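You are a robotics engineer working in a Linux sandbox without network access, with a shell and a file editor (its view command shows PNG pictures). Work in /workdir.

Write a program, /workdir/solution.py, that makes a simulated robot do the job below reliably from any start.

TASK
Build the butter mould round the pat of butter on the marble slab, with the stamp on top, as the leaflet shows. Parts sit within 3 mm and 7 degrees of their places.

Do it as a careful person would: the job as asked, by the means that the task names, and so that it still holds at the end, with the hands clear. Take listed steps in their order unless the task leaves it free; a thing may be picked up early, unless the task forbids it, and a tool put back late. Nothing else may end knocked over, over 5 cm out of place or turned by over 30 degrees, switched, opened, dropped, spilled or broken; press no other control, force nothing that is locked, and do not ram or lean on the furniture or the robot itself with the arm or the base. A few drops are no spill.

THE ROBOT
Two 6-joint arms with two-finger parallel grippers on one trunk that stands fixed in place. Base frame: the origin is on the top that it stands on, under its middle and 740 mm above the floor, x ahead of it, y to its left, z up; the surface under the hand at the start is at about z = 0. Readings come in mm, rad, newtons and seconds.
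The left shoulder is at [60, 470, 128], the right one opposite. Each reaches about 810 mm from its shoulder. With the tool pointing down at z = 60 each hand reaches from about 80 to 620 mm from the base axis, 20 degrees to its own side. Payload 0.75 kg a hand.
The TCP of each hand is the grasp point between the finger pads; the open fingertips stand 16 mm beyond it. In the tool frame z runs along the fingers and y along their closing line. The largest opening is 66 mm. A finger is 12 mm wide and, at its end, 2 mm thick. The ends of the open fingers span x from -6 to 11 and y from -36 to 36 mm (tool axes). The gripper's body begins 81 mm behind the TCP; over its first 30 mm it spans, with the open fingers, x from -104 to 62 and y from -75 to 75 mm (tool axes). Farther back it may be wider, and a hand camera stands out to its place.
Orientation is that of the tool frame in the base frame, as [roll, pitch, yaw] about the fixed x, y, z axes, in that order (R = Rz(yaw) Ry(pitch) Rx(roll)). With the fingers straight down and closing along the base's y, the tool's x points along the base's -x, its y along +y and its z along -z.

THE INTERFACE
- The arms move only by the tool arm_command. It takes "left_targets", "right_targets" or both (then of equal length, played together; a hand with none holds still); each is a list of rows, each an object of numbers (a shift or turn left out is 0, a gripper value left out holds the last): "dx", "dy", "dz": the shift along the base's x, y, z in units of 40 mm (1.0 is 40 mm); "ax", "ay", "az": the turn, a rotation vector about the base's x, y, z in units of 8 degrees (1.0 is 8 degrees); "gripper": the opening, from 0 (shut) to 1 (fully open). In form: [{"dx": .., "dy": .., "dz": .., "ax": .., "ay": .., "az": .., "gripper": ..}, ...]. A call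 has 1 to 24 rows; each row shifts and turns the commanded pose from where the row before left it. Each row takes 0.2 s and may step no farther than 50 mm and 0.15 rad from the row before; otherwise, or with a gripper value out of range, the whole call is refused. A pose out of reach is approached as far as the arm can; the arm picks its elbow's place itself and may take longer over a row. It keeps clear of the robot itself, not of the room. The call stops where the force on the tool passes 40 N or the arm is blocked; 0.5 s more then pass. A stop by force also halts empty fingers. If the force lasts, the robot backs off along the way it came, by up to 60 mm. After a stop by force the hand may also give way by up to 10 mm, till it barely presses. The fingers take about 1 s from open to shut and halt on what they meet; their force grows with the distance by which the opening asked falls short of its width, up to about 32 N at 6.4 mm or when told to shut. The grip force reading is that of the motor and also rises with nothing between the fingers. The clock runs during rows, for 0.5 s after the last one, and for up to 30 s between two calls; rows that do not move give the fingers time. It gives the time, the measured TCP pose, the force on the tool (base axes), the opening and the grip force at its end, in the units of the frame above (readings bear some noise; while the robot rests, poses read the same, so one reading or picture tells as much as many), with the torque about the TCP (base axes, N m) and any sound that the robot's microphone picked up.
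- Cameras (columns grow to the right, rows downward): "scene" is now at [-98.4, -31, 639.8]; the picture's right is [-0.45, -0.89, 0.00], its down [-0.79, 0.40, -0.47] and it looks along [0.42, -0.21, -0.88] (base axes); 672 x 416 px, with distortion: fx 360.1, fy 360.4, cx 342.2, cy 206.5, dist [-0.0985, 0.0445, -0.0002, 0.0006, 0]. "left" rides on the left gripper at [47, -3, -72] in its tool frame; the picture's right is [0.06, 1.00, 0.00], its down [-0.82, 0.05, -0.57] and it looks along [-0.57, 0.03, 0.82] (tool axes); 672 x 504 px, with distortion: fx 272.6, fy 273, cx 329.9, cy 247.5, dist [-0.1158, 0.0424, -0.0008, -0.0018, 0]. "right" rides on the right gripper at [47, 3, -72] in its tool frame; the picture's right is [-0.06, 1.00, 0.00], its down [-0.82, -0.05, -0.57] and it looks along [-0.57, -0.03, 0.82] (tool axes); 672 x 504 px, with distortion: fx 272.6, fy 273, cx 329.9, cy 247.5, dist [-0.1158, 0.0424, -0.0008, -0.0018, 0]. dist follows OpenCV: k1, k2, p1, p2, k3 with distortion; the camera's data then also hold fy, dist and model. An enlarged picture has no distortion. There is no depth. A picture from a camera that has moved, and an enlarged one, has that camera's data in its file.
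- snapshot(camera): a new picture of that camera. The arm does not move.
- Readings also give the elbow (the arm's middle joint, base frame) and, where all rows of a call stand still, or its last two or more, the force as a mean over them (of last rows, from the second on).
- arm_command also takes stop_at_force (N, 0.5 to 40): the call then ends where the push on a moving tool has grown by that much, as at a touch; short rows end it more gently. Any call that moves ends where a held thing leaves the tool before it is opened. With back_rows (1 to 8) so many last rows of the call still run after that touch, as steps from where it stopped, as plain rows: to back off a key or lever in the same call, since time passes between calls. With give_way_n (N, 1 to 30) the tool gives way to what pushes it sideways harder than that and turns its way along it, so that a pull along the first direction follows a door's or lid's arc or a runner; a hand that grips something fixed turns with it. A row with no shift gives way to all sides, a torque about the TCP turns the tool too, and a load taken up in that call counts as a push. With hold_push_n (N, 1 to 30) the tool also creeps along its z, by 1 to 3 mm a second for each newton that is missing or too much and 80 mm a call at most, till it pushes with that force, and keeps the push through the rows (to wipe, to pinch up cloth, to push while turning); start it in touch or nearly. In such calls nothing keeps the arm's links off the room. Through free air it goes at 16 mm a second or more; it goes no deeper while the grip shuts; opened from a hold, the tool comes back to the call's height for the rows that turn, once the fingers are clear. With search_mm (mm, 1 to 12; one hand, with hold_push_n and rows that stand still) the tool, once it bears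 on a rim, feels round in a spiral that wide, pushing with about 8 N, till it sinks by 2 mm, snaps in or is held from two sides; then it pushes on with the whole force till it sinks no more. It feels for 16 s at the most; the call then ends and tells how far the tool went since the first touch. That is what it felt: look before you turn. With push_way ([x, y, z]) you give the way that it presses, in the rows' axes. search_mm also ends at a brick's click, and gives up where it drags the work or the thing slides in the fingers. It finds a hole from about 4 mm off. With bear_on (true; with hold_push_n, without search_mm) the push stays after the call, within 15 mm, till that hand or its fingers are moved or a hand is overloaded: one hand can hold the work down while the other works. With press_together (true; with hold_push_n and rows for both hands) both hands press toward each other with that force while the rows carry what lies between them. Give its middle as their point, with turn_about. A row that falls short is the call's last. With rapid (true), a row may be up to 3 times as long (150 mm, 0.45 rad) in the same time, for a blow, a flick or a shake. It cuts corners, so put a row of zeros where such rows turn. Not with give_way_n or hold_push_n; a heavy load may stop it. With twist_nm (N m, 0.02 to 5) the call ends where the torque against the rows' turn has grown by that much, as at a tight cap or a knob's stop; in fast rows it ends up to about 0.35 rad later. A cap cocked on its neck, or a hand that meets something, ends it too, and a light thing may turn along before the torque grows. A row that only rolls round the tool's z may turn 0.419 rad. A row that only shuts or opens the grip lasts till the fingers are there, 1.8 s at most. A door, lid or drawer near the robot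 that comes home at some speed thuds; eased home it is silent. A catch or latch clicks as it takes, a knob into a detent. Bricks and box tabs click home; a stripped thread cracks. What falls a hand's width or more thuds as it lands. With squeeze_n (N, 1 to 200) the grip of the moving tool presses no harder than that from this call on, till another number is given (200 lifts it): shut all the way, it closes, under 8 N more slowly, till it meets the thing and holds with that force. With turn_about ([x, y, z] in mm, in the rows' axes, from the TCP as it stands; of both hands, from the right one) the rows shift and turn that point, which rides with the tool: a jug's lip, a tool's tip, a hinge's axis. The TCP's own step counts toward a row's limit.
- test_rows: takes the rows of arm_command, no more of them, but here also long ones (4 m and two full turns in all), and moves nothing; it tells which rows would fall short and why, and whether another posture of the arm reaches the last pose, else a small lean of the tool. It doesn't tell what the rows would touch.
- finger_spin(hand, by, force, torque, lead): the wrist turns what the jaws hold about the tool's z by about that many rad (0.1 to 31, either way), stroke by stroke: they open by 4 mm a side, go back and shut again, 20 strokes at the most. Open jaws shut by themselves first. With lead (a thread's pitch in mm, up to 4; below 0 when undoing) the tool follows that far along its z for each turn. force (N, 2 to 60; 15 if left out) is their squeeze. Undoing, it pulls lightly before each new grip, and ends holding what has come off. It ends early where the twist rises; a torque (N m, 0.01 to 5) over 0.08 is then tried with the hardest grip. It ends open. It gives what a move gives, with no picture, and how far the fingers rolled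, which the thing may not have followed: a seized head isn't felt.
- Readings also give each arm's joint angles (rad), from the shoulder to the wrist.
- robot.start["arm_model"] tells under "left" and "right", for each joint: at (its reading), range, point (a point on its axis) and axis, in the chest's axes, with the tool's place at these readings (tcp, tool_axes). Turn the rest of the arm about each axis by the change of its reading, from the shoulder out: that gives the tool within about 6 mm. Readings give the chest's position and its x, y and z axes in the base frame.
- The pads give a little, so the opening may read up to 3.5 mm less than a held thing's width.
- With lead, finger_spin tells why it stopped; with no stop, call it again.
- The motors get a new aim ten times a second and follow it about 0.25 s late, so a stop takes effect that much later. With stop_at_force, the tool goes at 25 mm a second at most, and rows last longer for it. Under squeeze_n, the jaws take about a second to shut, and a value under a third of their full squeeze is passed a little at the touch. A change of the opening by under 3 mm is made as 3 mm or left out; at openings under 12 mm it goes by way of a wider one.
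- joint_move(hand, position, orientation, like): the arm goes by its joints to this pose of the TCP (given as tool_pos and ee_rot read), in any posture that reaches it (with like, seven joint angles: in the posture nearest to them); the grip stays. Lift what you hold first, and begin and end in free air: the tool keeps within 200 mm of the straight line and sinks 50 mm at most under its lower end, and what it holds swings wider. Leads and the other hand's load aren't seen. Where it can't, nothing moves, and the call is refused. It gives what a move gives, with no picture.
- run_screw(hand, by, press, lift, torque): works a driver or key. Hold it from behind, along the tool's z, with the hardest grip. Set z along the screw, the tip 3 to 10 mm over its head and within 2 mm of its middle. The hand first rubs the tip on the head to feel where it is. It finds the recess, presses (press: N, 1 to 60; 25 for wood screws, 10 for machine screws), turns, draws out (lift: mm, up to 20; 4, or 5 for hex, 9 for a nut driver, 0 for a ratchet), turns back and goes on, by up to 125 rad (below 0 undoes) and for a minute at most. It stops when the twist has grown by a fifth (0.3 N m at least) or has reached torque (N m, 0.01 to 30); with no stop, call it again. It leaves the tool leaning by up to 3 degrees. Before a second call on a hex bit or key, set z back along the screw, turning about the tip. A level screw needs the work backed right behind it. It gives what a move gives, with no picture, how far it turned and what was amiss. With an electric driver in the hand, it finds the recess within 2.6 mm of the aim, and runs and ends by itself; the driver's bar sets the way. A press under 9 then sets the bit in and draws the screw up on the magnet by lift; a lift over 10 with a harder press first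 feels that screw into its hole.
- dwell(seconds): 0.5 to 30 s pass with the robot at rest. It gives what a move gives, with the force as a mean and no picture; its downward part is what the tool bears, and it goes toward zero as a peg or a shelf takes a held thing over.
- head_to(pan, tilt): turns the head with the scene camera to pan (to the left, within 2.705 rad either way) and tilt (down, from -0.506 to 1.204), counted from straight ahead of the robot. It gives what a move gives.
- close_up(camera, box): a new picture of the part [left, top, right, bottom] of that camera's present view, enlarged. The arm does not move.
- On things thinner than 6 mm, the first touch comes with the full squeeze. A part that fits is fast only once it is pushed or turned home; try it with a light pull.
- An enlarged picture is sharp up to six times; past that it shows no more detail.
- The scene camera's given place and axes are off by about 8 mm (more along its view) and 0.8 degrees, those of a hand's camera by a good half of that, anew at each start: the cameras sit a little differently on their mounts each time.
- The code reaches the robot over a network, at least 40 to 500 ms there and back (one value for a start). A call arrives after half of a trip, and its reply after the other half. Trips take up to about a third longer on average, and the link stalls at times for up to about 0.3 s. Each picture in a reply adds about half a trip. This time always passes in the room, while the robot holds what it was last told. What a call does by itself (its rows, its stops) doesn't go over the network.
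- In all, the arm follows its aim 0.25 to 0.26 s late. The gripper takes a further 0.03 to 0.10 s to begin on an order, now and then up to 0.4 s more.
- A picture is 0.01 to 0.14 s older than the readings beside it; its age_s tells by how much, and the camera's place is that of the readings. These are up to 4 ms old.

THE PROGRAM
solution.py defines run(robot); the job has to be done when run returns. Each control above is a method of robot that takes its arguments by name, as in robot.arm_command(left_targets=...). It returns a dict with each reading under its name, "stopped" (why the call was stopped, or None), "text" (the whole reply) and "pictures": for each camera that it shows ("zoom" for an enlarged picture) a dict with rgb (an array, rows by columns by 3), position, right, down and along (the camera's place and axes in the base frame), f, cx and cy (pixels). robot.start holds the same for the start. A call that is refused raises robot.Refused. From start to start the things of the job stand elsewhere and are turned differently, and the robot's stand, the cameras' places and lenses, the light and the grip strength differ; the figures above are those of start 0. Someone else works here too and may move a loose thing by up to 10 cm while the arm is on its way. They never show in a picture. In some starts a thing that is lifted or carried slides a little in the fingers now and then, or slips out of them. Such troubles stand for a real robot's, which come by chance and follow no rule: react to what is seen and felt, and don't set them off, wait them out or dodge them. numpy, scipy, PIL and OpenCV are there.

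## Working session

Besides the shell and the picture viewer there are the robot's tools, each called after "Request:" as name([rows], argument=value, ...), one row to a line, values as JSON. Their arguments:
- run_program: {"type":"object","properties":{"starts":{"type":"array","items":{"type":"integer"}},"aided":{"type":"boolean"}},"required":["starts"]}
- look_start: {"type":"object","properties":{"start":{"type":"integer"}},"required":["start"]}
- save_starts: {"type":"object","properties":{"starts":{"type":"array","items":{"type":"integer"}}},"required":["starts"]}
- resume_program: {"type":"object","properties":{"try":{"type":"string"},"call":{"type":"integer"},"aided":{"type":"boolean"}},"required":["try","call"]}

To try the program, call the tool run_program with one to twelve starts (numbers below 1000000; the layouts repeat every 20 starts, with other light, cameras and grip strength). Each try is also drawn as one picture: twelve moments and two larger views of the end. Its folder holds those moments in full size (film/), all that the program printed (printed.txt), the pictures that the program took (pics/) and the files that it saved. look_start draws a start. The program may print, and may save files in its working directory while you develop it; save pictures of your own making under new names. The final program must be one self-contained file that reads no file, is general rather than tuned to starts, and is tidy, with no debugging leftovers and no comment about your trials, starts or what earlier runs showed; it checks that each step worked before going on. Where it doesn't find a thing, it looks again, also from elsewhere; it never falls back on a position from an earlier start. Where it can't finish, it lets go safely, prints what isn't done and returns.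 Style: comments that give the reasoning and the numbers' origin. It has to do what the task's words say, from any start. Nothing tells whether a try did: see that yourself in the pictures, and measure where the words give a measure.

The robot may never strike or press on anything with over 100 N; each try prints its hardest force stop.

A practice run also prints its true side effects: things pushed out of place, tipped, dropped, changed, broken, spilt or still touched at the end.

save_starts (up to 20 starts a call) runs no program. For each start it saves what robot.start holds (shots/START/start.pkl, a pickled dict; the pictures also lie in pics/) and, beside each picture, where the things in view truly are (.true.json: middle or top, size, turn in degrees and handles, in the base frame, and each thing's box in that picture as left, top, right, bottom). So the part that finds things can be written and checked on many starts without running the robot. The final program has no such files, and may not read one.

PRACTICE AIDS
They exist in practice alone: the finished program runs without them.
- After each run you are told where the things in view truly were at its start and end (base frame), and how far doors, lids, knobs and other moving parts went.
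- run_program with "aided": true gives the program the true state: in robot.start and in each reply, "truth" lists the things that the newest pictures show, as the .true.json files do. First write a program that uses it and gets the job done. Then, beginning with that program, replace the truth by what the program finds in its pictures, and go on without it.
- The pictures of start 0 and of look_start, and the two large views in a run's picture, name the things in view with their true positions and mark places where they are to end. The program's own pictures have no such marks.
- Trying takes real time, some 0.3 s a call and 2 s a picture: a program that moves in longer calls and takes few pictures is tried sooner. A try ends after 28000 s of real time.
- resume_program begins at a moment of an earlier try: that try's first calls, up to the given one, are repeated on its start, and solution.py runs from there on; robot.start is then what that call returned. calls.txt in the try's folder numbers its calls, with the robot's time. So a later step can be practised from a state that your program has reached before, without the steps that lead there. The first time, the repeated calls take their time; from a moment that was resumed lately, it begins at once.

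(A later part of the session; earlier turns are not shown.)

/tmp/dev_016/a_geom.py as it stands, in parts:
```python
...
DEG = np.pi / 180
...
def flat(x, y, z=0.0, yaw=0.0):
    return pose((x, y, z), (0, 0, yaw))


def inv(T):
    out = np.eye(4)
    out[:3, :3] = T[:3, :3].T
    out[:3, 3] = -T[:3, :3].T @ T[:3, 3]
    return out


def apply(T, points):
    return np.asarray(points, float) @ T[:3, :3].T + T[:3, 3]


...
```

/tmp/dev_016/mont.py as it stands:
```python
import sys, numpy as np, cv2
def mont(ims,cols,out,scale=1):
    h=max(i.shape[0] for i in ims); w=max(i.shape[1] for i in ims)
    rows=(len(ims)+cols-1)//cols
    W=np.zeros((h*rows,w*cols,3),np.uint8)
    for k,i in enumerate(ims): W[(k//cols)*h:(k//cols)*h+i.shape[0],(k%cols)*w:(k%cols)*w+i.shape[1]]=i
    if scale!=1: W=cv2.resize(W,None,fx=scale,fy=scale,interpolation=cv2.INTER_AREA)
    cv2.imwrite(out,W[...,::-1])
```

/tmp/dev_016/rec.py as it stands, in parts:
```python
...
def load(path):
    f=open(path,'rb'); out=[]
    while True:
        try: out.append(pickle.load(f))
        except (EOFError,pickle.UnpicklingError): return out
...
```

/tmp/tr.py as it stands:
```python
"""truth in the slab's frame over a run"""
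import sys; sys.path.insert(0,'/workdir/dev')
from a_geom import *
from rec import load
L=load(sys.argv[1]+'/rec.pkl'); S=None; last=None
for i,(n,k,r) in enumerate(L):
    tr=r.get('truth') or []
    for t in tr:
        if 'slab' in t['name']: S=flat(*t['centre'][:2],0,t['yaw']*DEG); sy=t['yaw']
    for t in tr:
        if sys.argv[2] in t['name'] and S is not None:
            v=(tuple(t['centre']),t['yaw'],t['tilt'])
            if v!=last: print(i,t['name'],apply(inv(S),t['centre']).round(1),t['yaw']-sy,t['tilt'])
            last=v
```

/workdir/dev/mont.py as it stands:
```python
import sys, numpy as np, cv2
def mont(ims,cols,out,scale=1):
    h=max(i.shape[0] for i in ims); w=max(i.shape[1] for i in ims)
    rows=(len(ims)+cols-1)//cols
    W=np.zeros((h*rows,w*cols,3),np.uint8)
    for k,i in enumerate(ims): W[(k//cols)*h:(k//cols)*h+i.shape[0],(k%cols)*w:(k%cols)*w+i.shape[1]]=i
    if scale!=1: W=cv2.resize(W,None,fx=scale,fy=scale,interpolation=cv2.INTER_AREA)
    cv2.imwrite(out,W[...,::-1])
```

```bash
cd /workdir; grep -v "look \|TRUTH\|  move" runs/017_start16/log.txt | cut -c1-150 | sed -n 9,70p; echo; python3 /tmp/tr.py runs/017_start16 "pat of"
```

```text
[13] PLAN pat of butter left 0.4 True [339.87  47.97  24.  ]
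[13] route 0 0 0.12 12.0 [40, 40]
[20] steer [-0.6   0.95 -1.64  0.23 -0.1   0.17]
[23] steer [-4.03 -0.87  0.   -0.21 -0.27  0.32]
[28] steer [-0.24  1.04  0.26 -0.27  0.05  0.1 ]
[29] gripped 43.3 3.0
[32] in hand [-0.83  0.56 -0.2  -0.52  1.34 -0.68]
[32] route 0 40 0.12 1.6 [27, 40]
[38] steer [-0.73  0.08 -0.47 -0.25 -0.11 -0.34]
[42] steer [-0.8  -0.04 -0.36  0.09 -0.22  0.27]
[45] down [-0.49  0.42 -0.5   0.42  2.45 -0.35] [ 1.3 -2.5  2.4]
[49] PUT pat of butter [ 0.   -0.4   0.24 -0.38 -0.2   0.58]
[49] PLAN long side right 1.5 True [309.81  53.38  13.99]
[49] route 0 0 0.12 6.3 [17, 40]
[50] route 0 0 0.12 12.0 [40, 40]
[57] steer [-1.24  0.3  -1.2   0.14 -0.19 -0.48]
[60] steer [ 0.71  0.12  0.5   0.11 -0.06 -0.26]
[61] gripped 10.3 24.8
[64] in hand [ 1.07 -0.09  0.9  -0.6   0.06 -0.01]
[64] route 60 0 0.12 4.8 [22, 24]
[70] steer [-2.68  1.33 -2.53  0.37  0.34 -0.02]
[73] steer [ 0.33 -0.84  0.19  0.09  0.25 -0.11]
[77] entry [-1.42 -2.19 14.95 -3.05  4.73 -0.01] 0.6176067866643589 [-3.4 -3.3  2.2]
[77] AGAIN
[84] steer [-0.24  0.13  0.09  0.04  0.11  0.29]
[88] entry [-1.96 -2.93 15.68 -3.04  5.23 -0.01] 0.4389935774300131 [-3.  -4.1  2. ]
[88] AGAIN
[94] steer [-0.69 -0.55  0.61 -0.21  0.1  -0.08]
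[98] entry [-1.97 -3.31 14.69 -2.95  4.34  0.12] 0.4407453327122841 [-3.9 -5.4  1.1]
[98] AGAIN
[104] steer [-0.94 -1.12  1.07 -0.05  0.31  0.31]
[108] entry [-2.76 -3.52 15.21 -3.05  4.76  0.04] 0.40193583461504545 [-2.1 -3.4  2.2]
[108] AGAIN
[116] steer [ 0.28 -0.14 -0.07  0.22 -0.03  0.09]
[120] entry [-1.85 -2.98 14.24 -3.21  3.99  0.2 ] 0.5243218510837249 [-4.6 -4.5  1.3]
[120] AGAIN
[123] SETBACK the long side does not go in
[124] route 0 0 0.12 12.0 [40, 40]
[127] fit slab(166, 189) pat of butter(69, 69)
[128] fit long block(78, 88) long side(83, 83)
[129] fit small block(90, 102) short end(46, 46) short end(47, 47)
[130] fit stamp(102, 103)
[130] notches [117.17   2.35]
[130] PLAN long side right 1.2 True [309.84  53.39  14.08]
[130] route 0 0 0.12 4.8 [40, 24]
[136] steer [ 0.79 -0.24  0.82  0.28 -0.3   0.5 ]
[139] steer [ 0.78 -0.81  0.31 -0.26  0.06 -0.17]
[143] entry [-1.61 -1.88 14.39 -3.    4.28 -0.19] 0.6661004789104386 [-3.9 -4.9  1.8]
[143] AGAIN
[149] steer [-1.27  0.2   0.89  0.12  0.12  0.34]
[153] entry [-1.29 -3.84 14.78 -2.99  4.51 -0.04] 0.5400694816638243 [-3.3 -2.3  2.1]
[153] AGAIN
[159] steer [-0.48 -1.44  1.05 -0.1  -0.03  0.13]
[163] entry [-1.67 -3.64 14.08 -3.18  3.93  0.25] 0.6102153401753636 [-5.4 -4.6  1.7]
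[163] AGAIN
[169] steer [-0.34 -0.45  0.59 -0.03 -0.06  0.35]
[173] entry [-1.38 -1.47 13.76 -2.72  3.75  0.05] 0.6794335766723485 [-3.7 -4.2  2. ]
[173] AGAIN
[179] steer [-0.4  -0.58  1.35  0.08 -0.05  0.09]
[183] entry [-1.79 -1.1  14.02 -2.42  3.88  0.05] 0.5381084150195292 [-2.1 -1.8  0.9]
[183] AGAIN
[186] SETBACK the long side does not go in

0 pat of butter [-209.8   14.8   22. ] 12.0 0
29 pat of butter [-209.1   16.9   22. ] 12.0 0
30 pat of butter [-209.1   16.9   59. ] 12.0 0
33 pat of butter [ 0.6  2.1 86. ] 1.0 1
36 pat of butter [ 0.8  1.2 56. ] 1.0 3
39 pat of butter [ 1.8  1.3 49. ] 1.0 3
40 pat of butter [ 0.8  1.2 47. ] 1.0 3
43 pat of butter [-0.2  1.  42. ] 1.0 1
46 pat of butter [-0.2  1.  42. ] 1.0 0
```

```bash
cd /workdir; sed -n '/^\[9[0-9]\]/,$p' runs/017_start8/log.txt | cut -c1-190 | head -50; sed -n 112,118p runs/017_start8/calls.txt | cut -c1-300
```

```text
[92]   look right surprise [-0.15  0.18 -0.15  0.04  0.02 -0.07] slab:85/89,142/142 side:74/75,82/84 butter:31/33,13/14 
[92]       TRUTH long mould side [364.0, -76.0, 57.0] yaw -88.0 tilt 6
[92] entry [-2.53 -0.26 12.03 -2.23  5.78  0.7 ] 4.639607656198997 [-6.3 -4.5 -1.5]
[96]   look right surprise [-0.3  -0.12 -0.22  0.04  0.04  0.06] slab:89/94,153/154 side:66/74,43/44 butter:30/32,15/15 
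[96]       TRUTH long mould side [363.0, -77.0, 48.0] yaw -88.0 tilt 2
[96] entry [ 0.79 -0.06  3.58  0.21  2.12  0.09] 8.761401299014786 [-2.4 -3.3 -0.1]
[99]   look right surprise [ 0.26 -0.1  -0.14  0.15 -0.03 -0.04] slab:88/92,150/150 side:68/76,37/39 butter:29/34,14/14 
[99]       TRUTH long mould side [315.0, -277.0, 39.0] yaw -126.0 tilt 0
[99] seat -1.5 [-0.14  0.02  0.08  0.17 -0.11  0.1 ] [-5.1 -6.  -0.2] 10.0
[103]   look right surprise [-0.07 -0.31  0.31 -0.    0.01  0.06] slab:82/86,167/167 block:4/4,0/0 side:75/75,63/63 end:10/10,0/0 butter:26/30,22/23 
[103] PUT long side [ 0.68 -0.22 -0.18  0.14  0.03  0.07]
[103] PLAN long side right 0.9 True [427.27 -63.18  14.13]
[103] route 0 0 0.12 7.2 [32, 40]
[107]   look right surprise [ 0.49 -1.03  1.1   0.18 -0.03 -0.11] slab:25/26,27/27 block:47/60,77/87 side:6/8,0/0 side:65/65,81/81 butter:11/13,0/0 stamp:46/47,0/0 
[108]     move [ 1.28  1.3   3.04 -0.2   0.59 -0.04]
[110]   look right surprise [-0.26  0.28 -0.08 -0.01  0.02 -0.04] slab:21/22,27/27 block:57/67,52/63 side:10/11,0/0 side:81/82,72/73 butter:12/17,0/0 stamp:39/39,0/0 
[110] steer [ 1.04  1.71  2.8  -0.22  0.62 -0.07]
[111]     move [ 1.5  -0.24  0.65 -0.02  0.29 -0.01]
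[113]   look right surprise [-0.47 -0.32 -0.28 -0.03  0.01 -0.02] slab:20/22,27/27 block:59/72,53/62 side:13/13,0/0 side:97/97,58/58 butter:17/17,0/0 stamp:20/20,0/0 
[113] steer [ 1.01 -0.52  0.39 -0.02  0.32 -0.02]
[114] gripped 10.0 21.9
[115] SETBACK the right arm stopped: stopped in row 8 (right hand): the held thing left the tool; the commanded pose is now the measured one
[116] route 0 0 0.12 12.0 [40, 40]
[119] fit slab(191, 192) long side(61, 62) pat of butter(39, 39)
[120] fit long block(75, 116)
[121] fit small block(64, 73) short end(46, 46) short end(47, 47)
[122] fit stamp(96, 97)
[123] fit long side(52, 122)
[123] fit long side(26, 117)
[123] fit long side(22, 122)
[124] fit long side(56, 122)
[124] fit long side(27, 116)
[124] fit long side(29, 123)
[125] fit long side(75, 150)
[125] fit long side(75, 150)
[125] fit long side(3, 149)
[126] fit long side(60, 121)
[126] fit long side(59, 120)
[126] fit long side(60, 122)
[127] fit long side(57, 118)
[127] fit long side(56, 117)
[127] fit long side(57, 118)
[127] SETBACK not found: long side
[129] fit slab(191, 192) long side(61, 62) pat of butter(39, 39)
[130] fit long block(74, 116)
[131] fit small block(62, 73) short end(46, 46) short end(47, 47)
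[132] fit stamp(96, 97)
[133] fit long side(53, 122)
[133] fit long side(27, 117)
[133] fit long side(24, 122)
112 134.6 s snapshot
113 134.7 s close_up
114 136.9 s arm_command
115 139.2 s arm_command
116 142.5 s arm_command
117 145.4 s arm_command
118 145.6 s snapshot
```

```bash
cd /workdir; grep -v "look \|TRUTH\|  move\|route" runs/017_start12/log.txt | cut -c1-130 | sed -n '9,$p' | sed 's/\(\.[0-9][0-9]\)[0-9]*/\1/g' | head -130; echo; python3 /tmp/tr.py runs/017_start12 "pat of"
```

```text
[13] PLAN pat of butter left 0.3 True [224.97  14.1   24.  ]
[20] steer [-1.8  -0.23  1.34  0.27 -0.33  0.08]
[23] steer [ 2.17  0.01 -1.05  0.16 -0.07  0.21]
[24] gripped 43.2 3.9
[27] in hand [ 2.28 -0.35 -2.82 -0.01 -0.29  0.2 ]
[33] steer [-0.88  0.18  0.27  0.31 -0.02  0.19]
[36] steer [-0.43  0.14  0.74  0.15 -0.28 -0.07]
[39] down [ 1.15  0.43 -1.23  0.05 -0.25 -0.07] [-0.2  0.8  0.2]
[43] steer [-0.64 -0.17 -1.04 -0.03  0.31 -0.07]
[46] down [ 0.41 -0.83  1.24 -0.05  0.29 -0.15] [-0.6 -1.1  1. ]
[50] PUT pat of butter [ 0.73 -0.38  0.29  0.1   0.12 -0.22]
[50] PLAN long side right 0.5 True [194.79   9.05  14.01]
[58] steer [-0.76  0.95 -1.21 -0.33 -0.15 -0.5 ]
[61] steer [-0.12  1.22 -0.7  -0.24  0.09 -0.45]
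[62] gripped 9.9 30.9
[65] in hand [ 0.67 -0.04 -0.04 -0.8   0.05 -0.25]
[71] steer [-1.54  0.65 -0.68  0.22  0.17  0.05]
[74] steer [ 0.26 -0.02  0.23 -0.07  0.18 -0.08]
[78] entry [ 3.47  0.67 12.72 -2.5  -6.49  0.56] 4.74 [-3.1 -9.5 -1.5]
[82] entry [-0.62  0.44  2.4  -1.05 -2.02  0.03] 9.95 [1.5 6.6 0.3]
[85] seat -1.5 [ 0.07  0.32  0.27 -0.23 -0.06  0.17] [2.3 7.  0.9] 9.9
[89] PUT long side [-0.68  0.2   0.13  0.09  0.02  0.31]
[89] PLAN long side right 1.0 True [254.88  19.03  14.12]
[97] steer [-0.6  -1.42  1.31 -0.01 -0.49  0.24]
[101] steer [-1.4  -0.24  0.73  0.15  0.09  0.25]
[102] gripped 9.9 31.1
[105] in hand [-1.27  0.06  0.72 -0.03  0.11  0.36]
[112] steer [ 1.27 -1.32  3.23 -0.27 -0.71  0.11]
[117] steer [-0.96  0.79  0.83  0.38  0.21  0.24]
[121] entry [ 1.28  0.7  12.95 -2.17  3.22 -0.24] 0.84 [3.3 8.7 0.3]
[121] AGAIN
[127] steer [ 0.05 -0.73 -0.1   0.09  0.07 -0.31]
[131] entry [ 0.95  0.51 11.97 -2.92  2.75 -0.31] 1.37 [ 3.6 11.6 -0.5]
[131] AGAIN
[137] steer [ 0.61 -0.38  1.46 -0.2  -0.57  0.22]
[141] entry [-1.21 -0.87 16.1  -2.98  5.54 -0.69] 0.34 [ 4.2 10.3  2.4]
[141] AGAIN
[147] steer [-0.02 -0.57  0.06 -0.04 -0.04 -0.43]
[151] entry [-0.91 -1.08 13.07 -3.28  3.34 -0.26] 0.96 [4.5 9.2 1.3]
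[151] AGAIN
[157] steer [-0.7  -0.27 -2.77 -0.24  0.13  0.18]
[161] entry [-0.93  0.71 11.8  -2.5   3.66 -0.79] 2.50 [ 4.8 11.7  0.6]
[165] entry [ 0.49 -1.12  3.43 -0.25  3.   -0.04] 9.94 [ 3.6 10.6  0.7]
[168] seat -1.5 [ 0.14 -0.91  0.32  0.03  0.11 -0.02] [2.8 9.7 1.7] 9.9
[172] PUT long side [ 0.58 -0.25  0.13 -0.05 -0.01 -0.02]
[172] PLAN short end left 0.2 True [217.46  58.38  24.28]
[180] steer [ 1.39 -1.54 -1.34 -0.24 -0.17  0.43]
[183] steer [-0.    0.12  0.28 -0.14 -0.13 -0.05]
[184] gripped 7.0 31.3
[187] in hand [ 0.09 -0.2   0.64 -0.51 -0.17  0.13]
[194] steer [ 0.88  0.07 -0.09 -0.21 -0.36  0.45]
[198] entry [-0.48  0.88 53.82 -6.22  0.28  0.14] 1.23 [ 2.  -5.2 -0.1]
[198] AGAIN
[204] steer [-0.76 -0.34 -1.29 -0.19  0.17  0.04]
[208] entry [-0.5   0.89 51.41 -5.84 -0.08  0.17] 3.45 [ 1.  -0.9  1.2]
[211] entry [ 0.12  1.67 45.12 -0.79  0.02 -0.22] 7.26 [-1.8  4.7 -1.7]
[214] seat 25 [-0.56  0.58 24.76  0.86  0.01  0.27] [ 0.1 -0.4  1.4] 7.0
[217] seat -1 [-0.06 -2.08  2.03 -2.45 -0.2   0.4 ] [-0.5 -1.   1.8] 7.0
[220] seat -4 [-0.35 -2.24 -0.09 -1.15  0.14  0.46] [-2.3  4.9  3.4] 7.0
[224] PUT short end [-0.32 -0.08  0.06  0.5  -0.23 -0.02]
[224] PLAN short end left 0.7 True [231.98 -30.47  24.  ]
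[231] steer [ 1.6   0.67  3.29 -0.15  0.34 -0.02]
[234] steer [ 0.27 -0.39 -0.99 -0.45 -0.    0.55]
[235] gripped 7.0 30.7
[238] in hand [ 1.25 -0.1  -0.89 -0.04 -0.2   0.48]
[248] steer [ 0.07 -0.51  0.56 -0.55 -0.36 -0.33]
[252] entry [-0.08  0.64 50.47 -6.62  0.08 -1.11] 4.78 [-1.3  5.5 -0.1]
[255] entry [-0.35  0.76 41.91 -1.49  0.23 -0.23] 10.82 [  3.  -10.9   1.2]
[258] seat 25 [-0.35 -0.81 23.74 -0.44 -0.28  0.07] [ 3.2 -9.8  1. ] 7.0
[261] seat -1 [-0.17 -1.13  0.92 -0.37 -0.42  0.03] [ 1.1 -6.2  4.1] 7.0
[265] PUT short end [-0.91 -0.68  0.04  0.5  -0.1  -0.13]
[265] PLAN stamp right 0.5 True [224.62  14.08  60.07]
[275] steer [-0.63  0.27 -1.92 -0.25  0.94 -0.14]
[278] steer [-0.15 -1.33  0.65 -0.17  0.37  0.26]
[279] gripped 26.2 30.9
[282] in hand [-0.02 -0.07  1.11 -0.21  0.37  0.76]
[288] steer [-0.83  1.23  1.09  0.03  0.04  0.14]
[292] entry [ 1.1  -0.04 27.55  0.79  3.52 -0.45] 4.90 [3.3 8.8 1.4]
[295] entry [ 1.71  0.15 21.43 -0.24  1.21 -0.24] 9.41 [-1.5 -7.5 -2.4]
[298] steer [ 1.51 -0.27 -1.61 -0.23 -0.08 -0.5 ]
[301] steer [ 1.37  0.07 -0.89 -0.14 -0.65 -0.5 ]
[305] entry [ 1.91  0.77 15.54 -6.02 -0.28 -0.04] 2.98 [-1.9 -6.5 -1.2]
[308] entry [ 0.34  2.46 10.27 -1.27  1.07  0.02] 6.25 [3.1 6.  1.6]
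[313] steer [ 2.69 -1.64  7.17  3.21 -0.01 -0.07]
[316] steer [ 0.15  1.35  2.74  0.09 -0.5  -0.67]
[322] steer [-0.94  2.86  1.25  1.1   0.3   0.92]
[326] down [-1.53  2.79  4.24  1.34  0.28  0.48] [ 1.1  0.  13.1]
[330] steer [-1.37  2.28  0.42  2.41  0.29  0.09]
[333] steer [-2.48 -0.63  7.3   1.84  5.05 -0.22]
[339] steer [-1.86 -0.95  4.94 -0.84 -0.71  0.37]
[343] down [-2.14 -0.84  9.67 -0.2   0.28  0.35] [ 0.1  2.8 15.6]
[350] steer [ 0.45 -1.15  0.08  0.33  0.11  0.22]
[353] down [ 0.43 -0.94  9.04  0.97  2.71  0.05] [-2.2 -4.5 14.1]
[359] steer [-1.08 -1.42  5.04  0.55  1.13  0.27]
[365] steer [-0.65 -1.4   3.4  -1.03  0.34  0.05]
[368] steer [-0.26 -2.12  0.55 -0.76 -0.13 -0.06]
[372] down [-0.76 -1.96  3.11 -0.65 -0.9  -0.52] [-1.2  1.5 28.4]
[379] steer [-0.16 -2.1   0.29 -0.16  0.16  0.31]
[385] steer [ 0.17 -2.21  0.4  -0.19  0.25  0.22]
[391] steer [-0.93 -1.72  2.37 -0.55  0.4   0.2 ]
[395] SETBACK not seen where expected: long side
[399] fit slab(120, 126) long side(56, 57) long side(49, 50) short end(6, 7) short end(15, 16) pat of butter(27, 29)
[400] fit long block(109, 130)
[401] fit small block(118, 124)
[401] SETBACK not found: stamp
[403] fit slab(122, 129) long side(57, 58) long side(50, 51) short end(6, 7) short end(13, 16) pat of butter(28, 30)
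[404] fit long block(107, 130)
[405] fit small block(117, 125)
[405] SETBACK not found: stamp

0 pat of butter [ 155.4 -214.    22. ] -197.0 0
25 pat of butter [ 156.6 -213.1   57. ] -197.0 0
28 pat of butter [-2.5  3.4 88. ] -180.0 2
31 pat of butter [-1.   0.2 59. ] -180.0 0
34 pat of butter [ 0.  0. 49.] -180.0 0
37 pat of butter [ 1.1  0.8 43. ] -180.0 0
40 pat of butter [ 3.1  0.5 47. ] -181.0 0
41 pat of butter [ 0.  0. 47.] -180.0 1
43 pat of butter [ 0.  0. 48.] -180.0 1
44 pat of butter [ 0.8 -1.1 46. ] -180.0 1
46 pat of butter [ 0.8 -1.1 45. ] -180.0 1
47 pat of butter [ 0.8 -1.1 42. ] -181.0 0
122 pat of butter [ 1.  -0.2 42. ] -181.0 0
162 pat of butter [ 1.1  0.8 42. ] -181.0 0
314 pat of butter [ 1.  -0.2 41. ] -181.0 0
329 pat of butter [ 2.  -0.3 41. ] -181.0 0
331 pat of butter [ 1.  -0.2 41. ] -181.0 0
334 pat of butter [ 2.  -0.3 41. ] -181.0 0
336 pat of butter [ 2.  -0.3 40. ] -181.0 0
344 pat of butter [ 1.  -0.2 41. ] -181.0 0
345 pat of butter [ 1.  -0.2 40. ] -181.0 0
346 pat of butter [ 0.8 -1.1 40. ] -181.0 0
347 pat of butter [ 0.8 -1.1 40. ] -182.0 0
348 pat of butter [ 0.8 -1.1 41. ] -182.0 0
351 pat of butter [ 0.7 -2.1 40. ] -182.0 0
354 pat of butter [ 1.7 -2.3 40. ] -182.0 0
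357 pat of butter [ 1.7 -2.3 39. ] -182.0 0
360 pat of butter [ 2.7 -2.4 39. ] -182.0 0
361 pat of butter [ 2.7 -2.4 39. ] -181.0 0
363 pat of butter [ 2.7 -2.4 38. ] -181.0 0
369 pat of butter [ 2.7 -2.4 37. ] -181.0 0
392 pat of butter [ 3.6 -2.6 38. ] -181.0 2
393 pat of butter [ 3.5 -3.6 38. ] -181.0 2
395 pat of butter [ 3.5 -3.6 37. ] -181.0 2
396 pat of butter [ 2.7 -2.4 38. ] -181.0 0
```

```bash
cd /workdir; sed -n '/^\[305\]/,/^\[354\]/p' runs/017_start12/log.txt | cut -c1-175 | grep -v TRUTH;  python3 /tmp/tr.py runs/017_start12 "stamp" | sed -n '/^30[0-9]/,/^35[0-9]/p'; python3 - <<'E'
import sys; sys.path.insert(0,'/workdir/dev')
import cv2,glob
from mont import mont
fs=[glob.glob(f'runs/017_start12/dbg_{n}_*')[-1] for n in ('308','313','326','343')]
mont([cv2.imread(f)[...,::-1] for f in fs],1,'/tmp/m.jpg',0.8)
E
```

```text
[305]   look right surprise [-0.24 -0.31  0.18 -0.08 -0.04  0.06] slab:66/72,121/128 block:10/11,8/8 side:27/27,31/32 side:33/33,50/50 end:3/3,8/17 end:32/32,8/8 butter:0/0,1/
[305] entry [ 1.91  0.77 15.54 -6.02 -0.28 -0.04] 2.982251649317787 [-1.9 -6.5 -1.2]
[308]   look right surprise [ 0.24  0.22  0.32  0.14  0.01 -0.  ] slab:46/51,120/126 block:5/6,6/6 side:32/33,27/28 side:33/33,50/51 end:4/5,7/8 end:34/36,7/7 butter:0/0,1/2 s
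[308] entry [ 0.34  2.46 10.27 -1.27  1.07  0.02] 6.2593081103214985 [3.1 6.  1.6]
[309]     move [-0.82  1.57  1.64  0.03  0.39 -0.04]
[310]     move [-0.89  1.48  1.82  0.26  0.31  0.11]
[311]     move [ 0.55 -0.61  1.54  0.05 -0.03  0.  ]
[313]   look right surprise [-0.21  0.11 -0.22  0.07  0.01  0.  ] slab:54/56,124/124 block:5/7,5/5 side:25/26,19/20 side:34/58,50/51 end:8/8,7/8 end:33/33,6/6 stamp:18/42,4/9 
[313]   look right surprise [-0.16  0.25 -0.23  0.14 -0.03 -0.  ] slab:54/56,124/125 block:5/7,5/5 side:26/26,19/20 side:34/37,50/51 end:8/8,15/17 end:33/33,6/6 stamp:42/46,2/
[313] steer [ 2.69 -1.64  7.17  3.21 -0.01 -0.07]
[314]     move [1.23 0.25 1.48 0.35 0.21 0.06]
[316]   look right surprise [-0.07 -0.31 -0.44 -0.1  -0.02 -0.01] slab:49/54,120/126 block:7/9,5/5 side:28/28,23/23 side:34/34,49/52 end:8/9,14/17 end:35/35,7/7 stamp:31/46,3/
[316] steer [ 0.15  1.35  2.74  0.09 -0.5  -0.67]
[317]     move [-0.41  2.57  3.14  0.16  0.06 -0.66]
[318]     move [-0.53  2.75  2.85  0.13  0.56 -0.43]
[319]     move [-0.14  2.19  1.83  0.35  0.38  0.11]
[320]     move [-0.18  1.91  1.63  0.33  0.13  0.34]
[322]   look right surprise [0.22 0.04 0.42 0.06 0.05 0.06] slab:48/52,121/127 block:10/10,5/5 side:29/29,23/23 side:33/33,50/52 end:5/5,6/8 end:36/37,6/7 stamp:37/45,6/13 
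[322] steer [-0.94  2.86  1.25  1.1   0.3   0.92]
[326]   look right surprise [-0.18  0.03  0.03 -0.02 -0.06 -0.03] slab:49/53,123/128 block:10/10,5/5 side:30/30,22/22 side:33/34,50/52 end:5/5,6/8 end:37/37,6/6 stamp:37/45,11
[326] down [-1.53  2.79  4.24  1.34  0.28  0.48] [ 1.1  0.  13.1]
[328]     move [-1.12  0.63 -0.97  0.3   0.1   0.27]
[330]   look right surprise [-0.04  0.16 -0.25 -0.07  0.02 -0.  ] slab:54/56,123/127 block:10/11,5/5 side:32/32,22/22 side:34/34,51/52 end:6/6,6/7 end:37/37,5/6 stamp:40/44,8/
[330] steer [-1.37  2.28  0.42  2.41  0.29  0.09]
[331]     move [-0.07  0.15  1.41  0.38  0.35  0.51]
[333]   look right surprise [ 0.02 -0.01 -0.1  -0.01 -0.04  0.02] slab:57/58,126/127 block:12/13,5/5 side:28/29,25/25 side:33/33,51/52 end:9/9,13/15 end:35/36,8/8 stamp:18/44,
[333]   look right surprise [ 0.05  0.01 -0.08 -0.   -0.06  0.02] slab:57/58,126/127 block:12/13,5/5 side:26/27,25/25 side:33/33,50/52 end:9/9,6/8 end:36/37,8/8 stamp:35/43,11
[333] steer [-2.48 -0.63  7.3   1.84  5.05 -0.22]
[334]     move [-0.91 -2.49  5.47  0.09  0.62  0.18]
[335]     move [-1.01 -2.53  5.19 -0.21  0.12 -0.03]
[336]     move [-1.35 -1.82  3.38 -0.1   0.19 -0.15]
[337]     move [-1.54 -1.68  1.88 -0.07  0.24 -0.04]
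[339]   look right surprise [-0.15 -0.29  0.16  0.01 -0.02 -0.11] slab:56/58,127/128 block:13/13,5/5 side:22/32,20/20 side:33/33,51/52 end:9/9,6/7 end:30/30,6/6 stamp:30/60,11
[339] steer [-1.86 -0.95  4.94 -0.84 -0.71  0.37]
[343]   look right surprise [-0.05  0.15 -0.07 -0.   -0.05  0.06] slab:54/57,124/129 block:13/13,5/5 side:27/28,21/21 side:33/33,50/52 end:9/9,6/8 end:33/33,6/6 stamp:43/62,10
[343] down [-2.14 -0.84  9.67 -0.2   0.28  0.35] [ 0.1  2.8 15.6]
[345]     move [-1.72 -0.37  3.95  0.1   0.44  0.33]
[346]     move [-1.8  -0.18  3.54  0.26  0.6   0.15]
[347]     move [-0.65 -1.07 -3.34 -0.11 -0.13 -0.31]
[348]     move [ 0.35 -1.25 -2.13 -0.22 -0.31  0.05]
[350]   look right surprise [ 0.15 -0.03 -0.1   0.01  0.03  0.06] slab:55/59,122/127 block:6/8,5/5 side:31/32,19/19 side:35/35,51/52 end:8/8,13/15 end:38/38,6/6 stamp:31/41,7/
[350] steer [ 0.45 -1.15  0.08  0.33  0.11  0.22]
[353]   look right surprise [-0.22 -0.01  0.11  0.02 -0.07 -0.01] slab:55/59,120/128 block:6/7,5/5 side:40/40,15/18 side:35/35,51/52 end:6/6,7/8 end:36/36,6/6 stamp:17/40,6/14
[353]   look right surprise [-0.16  0.13  0.19  0.1  -0.09 -0.03] slab:55/59,120/129 block:6/7,5/5 side:39/39,14/17 side:35/35,51/52 end:6/6,8/16 end:38/38,6/6 stamp:35/41,3/1
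[353] down [ 0.43 -0.94  9.04  0.97  2.71  0.05] [-2.2 -4.5 14.1]
[355]     move [ 0.3  -0.71  3.99 -0.01  0.14  0.06]
[356]     move [-0.48 -0.2   2.95  0.23 -0.01  0.08]
[357]     move [-1.21 -0.43  0.77  0.22  0.53 -0.25]
[359]   look right surprise [ 0.    0.18  0.23  0.04  0.07 -0.11] slab:55/57,120/128 block:5/6,5/5 side:42/42,5/8 side:35/35,51/52 end:4/4,6/8 end:16/16,6/6 stamp:16/46,12/24 
[359]   look right surprise [ 0.13  0.41  0.43  0.19  0.01 -0.16] slab:54/57,120/128 block:6/7,5/5 side:41/41,5/9 side:35/35,51/52 end:1/1,7/8 end:30/31,6/6 stamp:34/65,11/20 
[359] steer [-1.08 -1.42  5.04  0.55  1.13  0.27]
[360]     move [-1.1  -1.13  4.59  0.03  0.3   0.3 ]
[361]     move [-1.7  -0.83  2.88  0.12  0.45  0.18]
[362]     move [-1.68 -0.73  2.38  0.12  0.45  0.17]
[363]     move [-1.53 -0.53  2.48  0.17  0.42  0.29]
[365]   look right surprise [ 0.26 -0.48 -0.27 -0.05  0.08  0.04] slab:54/56,122/129 block:5/5,5/5 side:44/45,9/11 side:35/35,51/52 end:5/5,7/8 end:16/17,6/6 stamp:45/58,4/19 
[365] steer [-0.65 -1.4   3.4  -1.03  0.34  0.05]
[366]     move [-0.39 -0.6   0.95 -0.09 -0.18 -0.17]
[368]   look right surprise [0.28 0.52 1.71 0.15 0.04 0.09] slab:49/53,121/128 block:3/3,5/5 side:41/43,6/8 side:36/36,52/52 end:5/5,6/7 end:16/17,6/6 stamp:37/47,9/16 
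[368] steer [-0.26 -2.12  0.55 -0.76 -0.13 -0.06]
[372]   look right surprise [-0.06 -0.03 -0.21  0.04  0.06 -0.1 ] slab:46/51,121/126 block:0/0,5/5 side:43/45,5/7 side:36/36,49/49 end:5/5,6/6 end:17/17,6/6 stamp:46/68,10/17 
[372] down [-0.76 -1.96  3.11 -0.65 -0.9  -0.52] [-1.2  1.5 28.4]
[374]     move [-0.53 -1.65 -0.6  -0.06 -0.17 -0.25]
[375]     move [-0.43 -1.66 -0.6  -0.06 -0.17 -0.25]
[376]     move [-0.19 -1.63 -0.54  0.18  0.22 -0.09]
[377]     move [-0.08 -1.46 -0.82  0.03 -0.02  0.14]
[379]   look right surprise [-0.28  0.13 -0.84  0.01 -0.14 -0.07] slab:48/51,121/127 block:3/3,5/5 side:44/45,3/5 side:36/36,49/49 end:5/5,5/7 end:17/17,6/6 stamp:33/46,5/7 
[379] steer [-0.16 -2.1   0.29 -0.16  0.16  0.31]
[380]     move [-0.76 -1.93  0.39 -0.19  0.11  0.15]
[381]     move [-0.86 -1.83  0.39 -0.19  0.11  0.03]
[382]     move [-0.96 -1.81  0.29 -0.19  0.11  0.03]
[383]     move [-0.88 -1.51  0.31 -0.24 -0.4   0.17]
[385]   look right surprise [ 0.39 -0.29  1.   -0.01  0.13  0.08] slab:44/50,121/126 block:1/1,5/5 side:44/46,5/6 side:35/35,49/49 end:4/5,5/6 end:17/18,6/6 stamp:37/49,4/9 
[385] steer [ 0.17 -2.21  0.4  -0.19  0.25  0.22]
[386]     move [ 0.08 -1.68  0.41 -0.23  0.07  0.28]
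[387]     move [-0.07 -1.61  0.37 -0.03 -0.05  0.35]
[388]     move [-0.15 -1.57  0.25  0.06 -0.11  0.36]
[389]     move [-0.38 -1.54  0.24  0.12 -0.01  0.3 ]
[391]   look right surprise [-0.28 -0.14 -0.94 -0.16 -0.05 -0.09] slab:46/49,120/126 block:0/0,5/5 side:44/45,5/6 side:36/36,49/50 end:2/2,6/7 end:17/18,6/6 stamp:45/68,4/18 
[391] steer [-0.93 -1.72  2.37 -0.55  0.4   0.2 ]
[395]   look right surprise [-0.41 -0.42 -0.49 -0.29  0.03  0.14] slab:45/48,117/125 block:0/0,5/5 side:3/30,6/8 side:34/34,49/50 end:1/2,6/6 end:17/20,5/6 stamp:41/50,0/8 ABS
[395]   look right surprise [ 0.15 -0.52  1.77 -0.52  0.44  0.37] slab:39/48,113/126 block:0/0,5/5 side:6/36,6/8 side:34/34,49/50 end:2/2,6/9 end:16/17,6/6 stamp:39/48,4/7 ABS
[395] SETBACK not seen where expected: long side
[396] route 0 0 0.12 6.9 [26, 40]
[399] fit slab(120, 126) long side(56, 57) long side(49, 50) short end(6, 7) short end(15, 16) pat of butter(27, 29)
[400] fit long block(109, 130)
[401] fit small block(118, 124)
[401] SETBACK not found: stamp
[403] fit slab(122, 129) long side(57, 58) long side(50, 51) short end(6, 7) short end(13, 16) pat of butter(28, 30)
[404] fit long block(107, 130)
[405] fit small block(117, 125)
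[405] SETBACK not found: stamp
302 butter stamp [  1.5  -3.3 104. ] -180.0 7
303 butter stamp [  2.3  -4.4 103. ] -180.0 7
306 butter stamp [ 2.2 -5.4 98. ] -180.0 3
309 butter stamp [ 2.7 -2.4 94. ] -180.0 2
310 butter stamp [ 2.8 -1.5 94. ] -180.0 1
311 butter stamp [ 1.  -0.2 94. ] -180.0 1
314 butter stamp [ 2.5 -3.4 89. ] -180.0 4
317 butter stamp [ 2.3 -4.4 89. ] -180.0 4
318 butter stamp [ 2.3 -4.4 88. ] -180.0 5
319 butter stamp [ 2.5 -3.4 87. ] -179.0 4
320 butter stamp [ 2.5 -3.4 87. ] -179.0 3
323 butter stamp [ 2.5 -3.4 87. ] -180.0 3
324 butter stamp [ 2.5 -3.4 86. ] -180.0 2
327 butter stamp [ 2.7 -2.4 87. ] -180.0 1
328 butter stamp [ 2.8 -1.5 86. ] -181.0 0
331 butter stamp [ 1.  -0.2 87. ] -180.0 2
334 butter stamp [ 2.  -0.3 86. ] -181.0 0
335 butter stamp [ 2.  -0.3 85. ] -181.0 0
337 butter stamp [ 2.8 -1.5 84. ] -181.0 0
344 butter stamp [-0.2 -1.  86. ] -181.0 0
345 butter stamp [ 0.7 -2.1 84. ] -181.0 0
347 butter stamp [-0.3 -2.  84. ] -182.0 0
348 butter stamp [-0.3 -2.  85. ] -182.0 0
349 butter stamp [-1.3 -1.8 85. ] -182.0 0
350 butter stamp [-1.3 -1.8 86. ] -182.0 0
```

View /tmp/m.jpg

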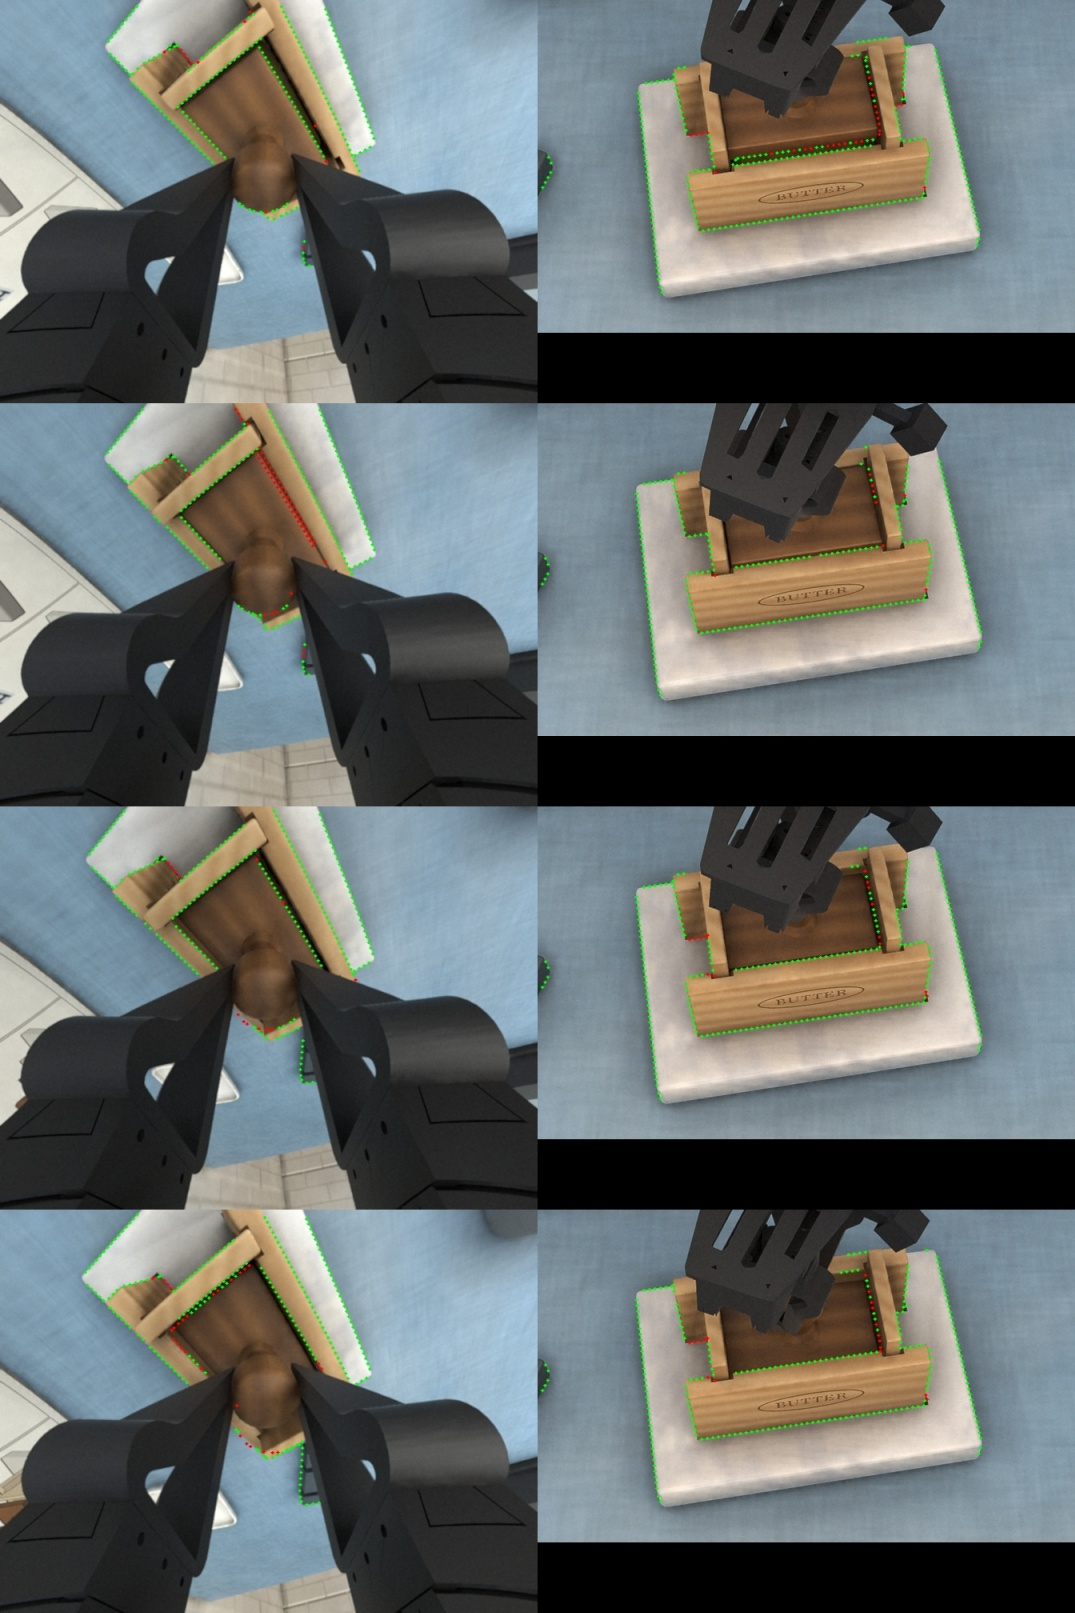

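```bash
cd /workdir; python3 /tmp/tr.py runs/017_start12 "long mould" > /dev/null; cat > /tmp/tr2.py <<'E'
"""truth of the parts near the slab, in its frame, when they change"""
import sys; sys.path.insert(0,'/workdir/dev')
from a_geom import *
from rec import load
L=load(sys.argv[1]+'/rec.pkl'); S=None; last={}; lo,hi=int(sys.argv[2]),int(sys.argv[3])
for i,(n,k,r) in enumerate(L):
    tr=r.get('truth') or []
    for t in tr:
        if 'slab' in t['name']: S=flat(*t['centre'][:2],0,t['yaw']*DEG); sy=t['yaw']
    out=[]
    for t in tr:
        if S is None or not any(w in t['name'] for w in sys.argv[4:] or ('mould','pat of','stamp')): continue
        p=apply(inv(S),t['centre'])
        if np.abs(p[:2]).max()>70: continue
        key=t['name'].split()[-1]+('' if 'butter' in t['name'] else '+-'[int(p[1 if 'side' in t['name'] else 0]<0)])
        v=(tuple(t['centre']),t['yaw'],t['tilt'])
        if last.get(key)!=v: out.append(f"{key} {p[0]:.1f},{p[1]:.1f},{p[2]:.0f} y{(t['yaw']-sy+90)%180-90:.0f} t{t['tilt']}")
        last[key]=v
    if out and lo<=i<=hi: print(i,' | '.join(sorted(out)))
E
python3 /tmp/tr2.py runs/017_start12 188 330; python3 - <<'E'
import sys; sys.path.insert(0,'/workdir/dev')
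from rec import load
L=load('/workdir/runs/017_start12/rec.pkl'); print(L[300][2]['truth'][1])
E
```

```text
188 end+ 49.3,-1.7,135 y0 t2
191 end+ 43.9,2.2,118 y0 t6
192 end+ 46.8,1.7,117 y0 t6
194 end+ 47.0,2.7,117 y0 t6
195 end+ 45.9,1.8,112 y0 t7
196 end+ 45.3,5.0,111 y-1 t7
199 end+ 46.3,4.8,119 y-1 t7
201 end+ 46.3,4.8,120 y-1 t7
202 end+ 44.9,2.0,116 y-1 t6
203 end+ 45.9,1.8,116 y-1 t6
205 end+ 45.9,1.8,110 y0 t6
206 end+ 45.3,5.0,108 y0 t6 | side+ 0.9,31.2,45 y0 t1
209 end+ 46.0,2.8,102 y0 t2
211 end+ 46.0,2.8,102 y0 t1
212 end+ 45.5,-0.1,83 y0 t1 | side+ 0.7,30.3,45 y0 t0
213 end+ 45.5,-0.1,81 y0 t1 | side- 1.1,-31.6,45 y0 t0
215 end+ 45.4,-1.1,59 y0 t2 | side- 0.1,-31.4,45 y0 t0
218 end+ 44.4,-1.0,57 y0 t0 | side+ -0.2,30.4,45 y0 t0 | side- -0.9,-31.2,45 y0 t0
219 end+ 44.4,-1.0,57 y0 t1
221 end+ 45.4,-1.1,57 y0 t0
239 end- -45.0,-3.0,135 y0 t2
240 end- -44.9,-2.0,133 y0 t3
241 end- -45.9,-1.8,133 y0 t3
243 end- -42.9,-2.3,113 y0 t6
244 end- -44.9,-2.0,119 y0 t6
245 end- -48.0,-2.5,119 y0 t6
246 end- -44.9,-2.0,117 y0 t6
249 end- -44.7,-1.0,107 y0 t6 | side- 0.1,-31.4,45 y0 t0
250 end- -45.3,-5.0,107 y0 t6 | side- 0.1,-31.4,45 y0 t1
253 end- -43.9,-2.2,98 y1 t1 | side+ 0.7,30.3,45 y0 t0 | side- 1.1,-31.6,45 y0 t1
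255 side- 1.1,-31.6,45 y0 t0
256 end+ 46.4,-1.3,57 y0 t0 | end- -43.4,0.8,80 y0 t1 | side+ 1.7,30.1,45 y0 t0 | side- 1.2,-30.6,45 y0 t0
259 end- -43.3,1.8,57 y0 t1 | side+ 1.9,31.1,45 y0 t1
262 end- -43.4,0.8,57 y0 t0 | side+ 1.7,30.1,45 y0 t0
283 stamp 1.0,-6.2,131 y0 t3
286 stamp 2.8,-1.5,127 y-1 t3
289 stamp 2.0,-0.3,116 y-1 t4
290 end- -43.4,0.8,57 y0 t1 | stamp -1.0,0.2,116 y-1 t3
293 end+ 45.4,-1.1,57 y0 t0 | end- -44.4,1.0,57 y-1 t1 | side+ 0.7,30.3,45 y0 t0 | side- 0.2,-30.4,45 y0 t0 | stamp -1.1,-0.8,110 y-1 t2
296 stamp -0.2,-1.0,110 y-1 t8
299 stamp 0.7,-2.1,111 y0 t7
302 end+ 46.4,-1.3,57 y0 t1 | end- -43.4,0.8,57 y0 t0 | side- 1.2,-30.6,45 y0 t0 | stamp 1.5,-3.3,104 y0 t7
303 end+ 46.4,-1.3,57 y0 t0 | end- -43.6,-0.2,57 y0 t0 | side- 1.1,-31.6,45 y0 t0 | stamp 2.3,-4.4,103 y0 t7
305 end+ 46.2,-2.3,57 y0 t1
306 end+ 47.0,-3.4,59 y0 t2 | end- -43.4,0.8,58 y0 t1 | side+ 1.7,30.1,45 y0 t0 | side- 0.9,-32.5,46 y0 t3 | stamp 2.2,-5.4,98 y0 t3
309 end+ 46.4,-1.3,57 y0 t0 | end- -43.6,-0.2,57 y0 t0 | side- 1.1,-31.6,45 y0 t1 | stamp 2.7,-2.4,94 y0 t2
310 side- 1.2,-30.6,45 y0 t0 | stamp 2.8,-1.5,94 y0 t1
311 stamp 1.0,-0.2,94 y0 t1
314 butter 1.0,-0.2,41 y-1 t0 | side- 1.1,-31.6,45 y0 t1 | stamp 2.5,-3.4,89 y0 t4
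315 end+ 47.4,-1.4,57 y0 t0
317 end+ 47.2,-2.4,58 y0 t1 | side- 1.1,-31.6,45 y0 t2 | stamp 2.3,-4.4,89 y0 t4
318 stamp 2.3,-4.4,88 y0 t5
319 end+ 46.4,-1.3,57 y0 t0 | stamp 2.5,-3.4,87 y1 t4
320 stamp 2.5,-3.4,87 y1 t3
322 end+ 47.4,-1.4,57 y0 t0
323 stamp 2.5,-3.4,87 y0 t3
324 side- 1.1,-31.6,45 y0 t1 | stamp 2.5,-3.4,86 y0 t2
327 end+ 46.4,-1.3,57 y0 t0 | end- -43.7,-1.2,57 y0 t0 | stamp 2.7,-2.4,87 y0 t1
328 stamp 2.8,-1.5,86 y-1 t0
329 butter 2.0,-0.3,41 y-1 t0
{'name': 'long mould side', 'centre': [198.0, 9.0, 45.0], 'size': [128.0, 11.0, 62.0], 'yaw': -81.0, 'tilt': 0, 'foot_top_z': [14.0, 76.0]}
```

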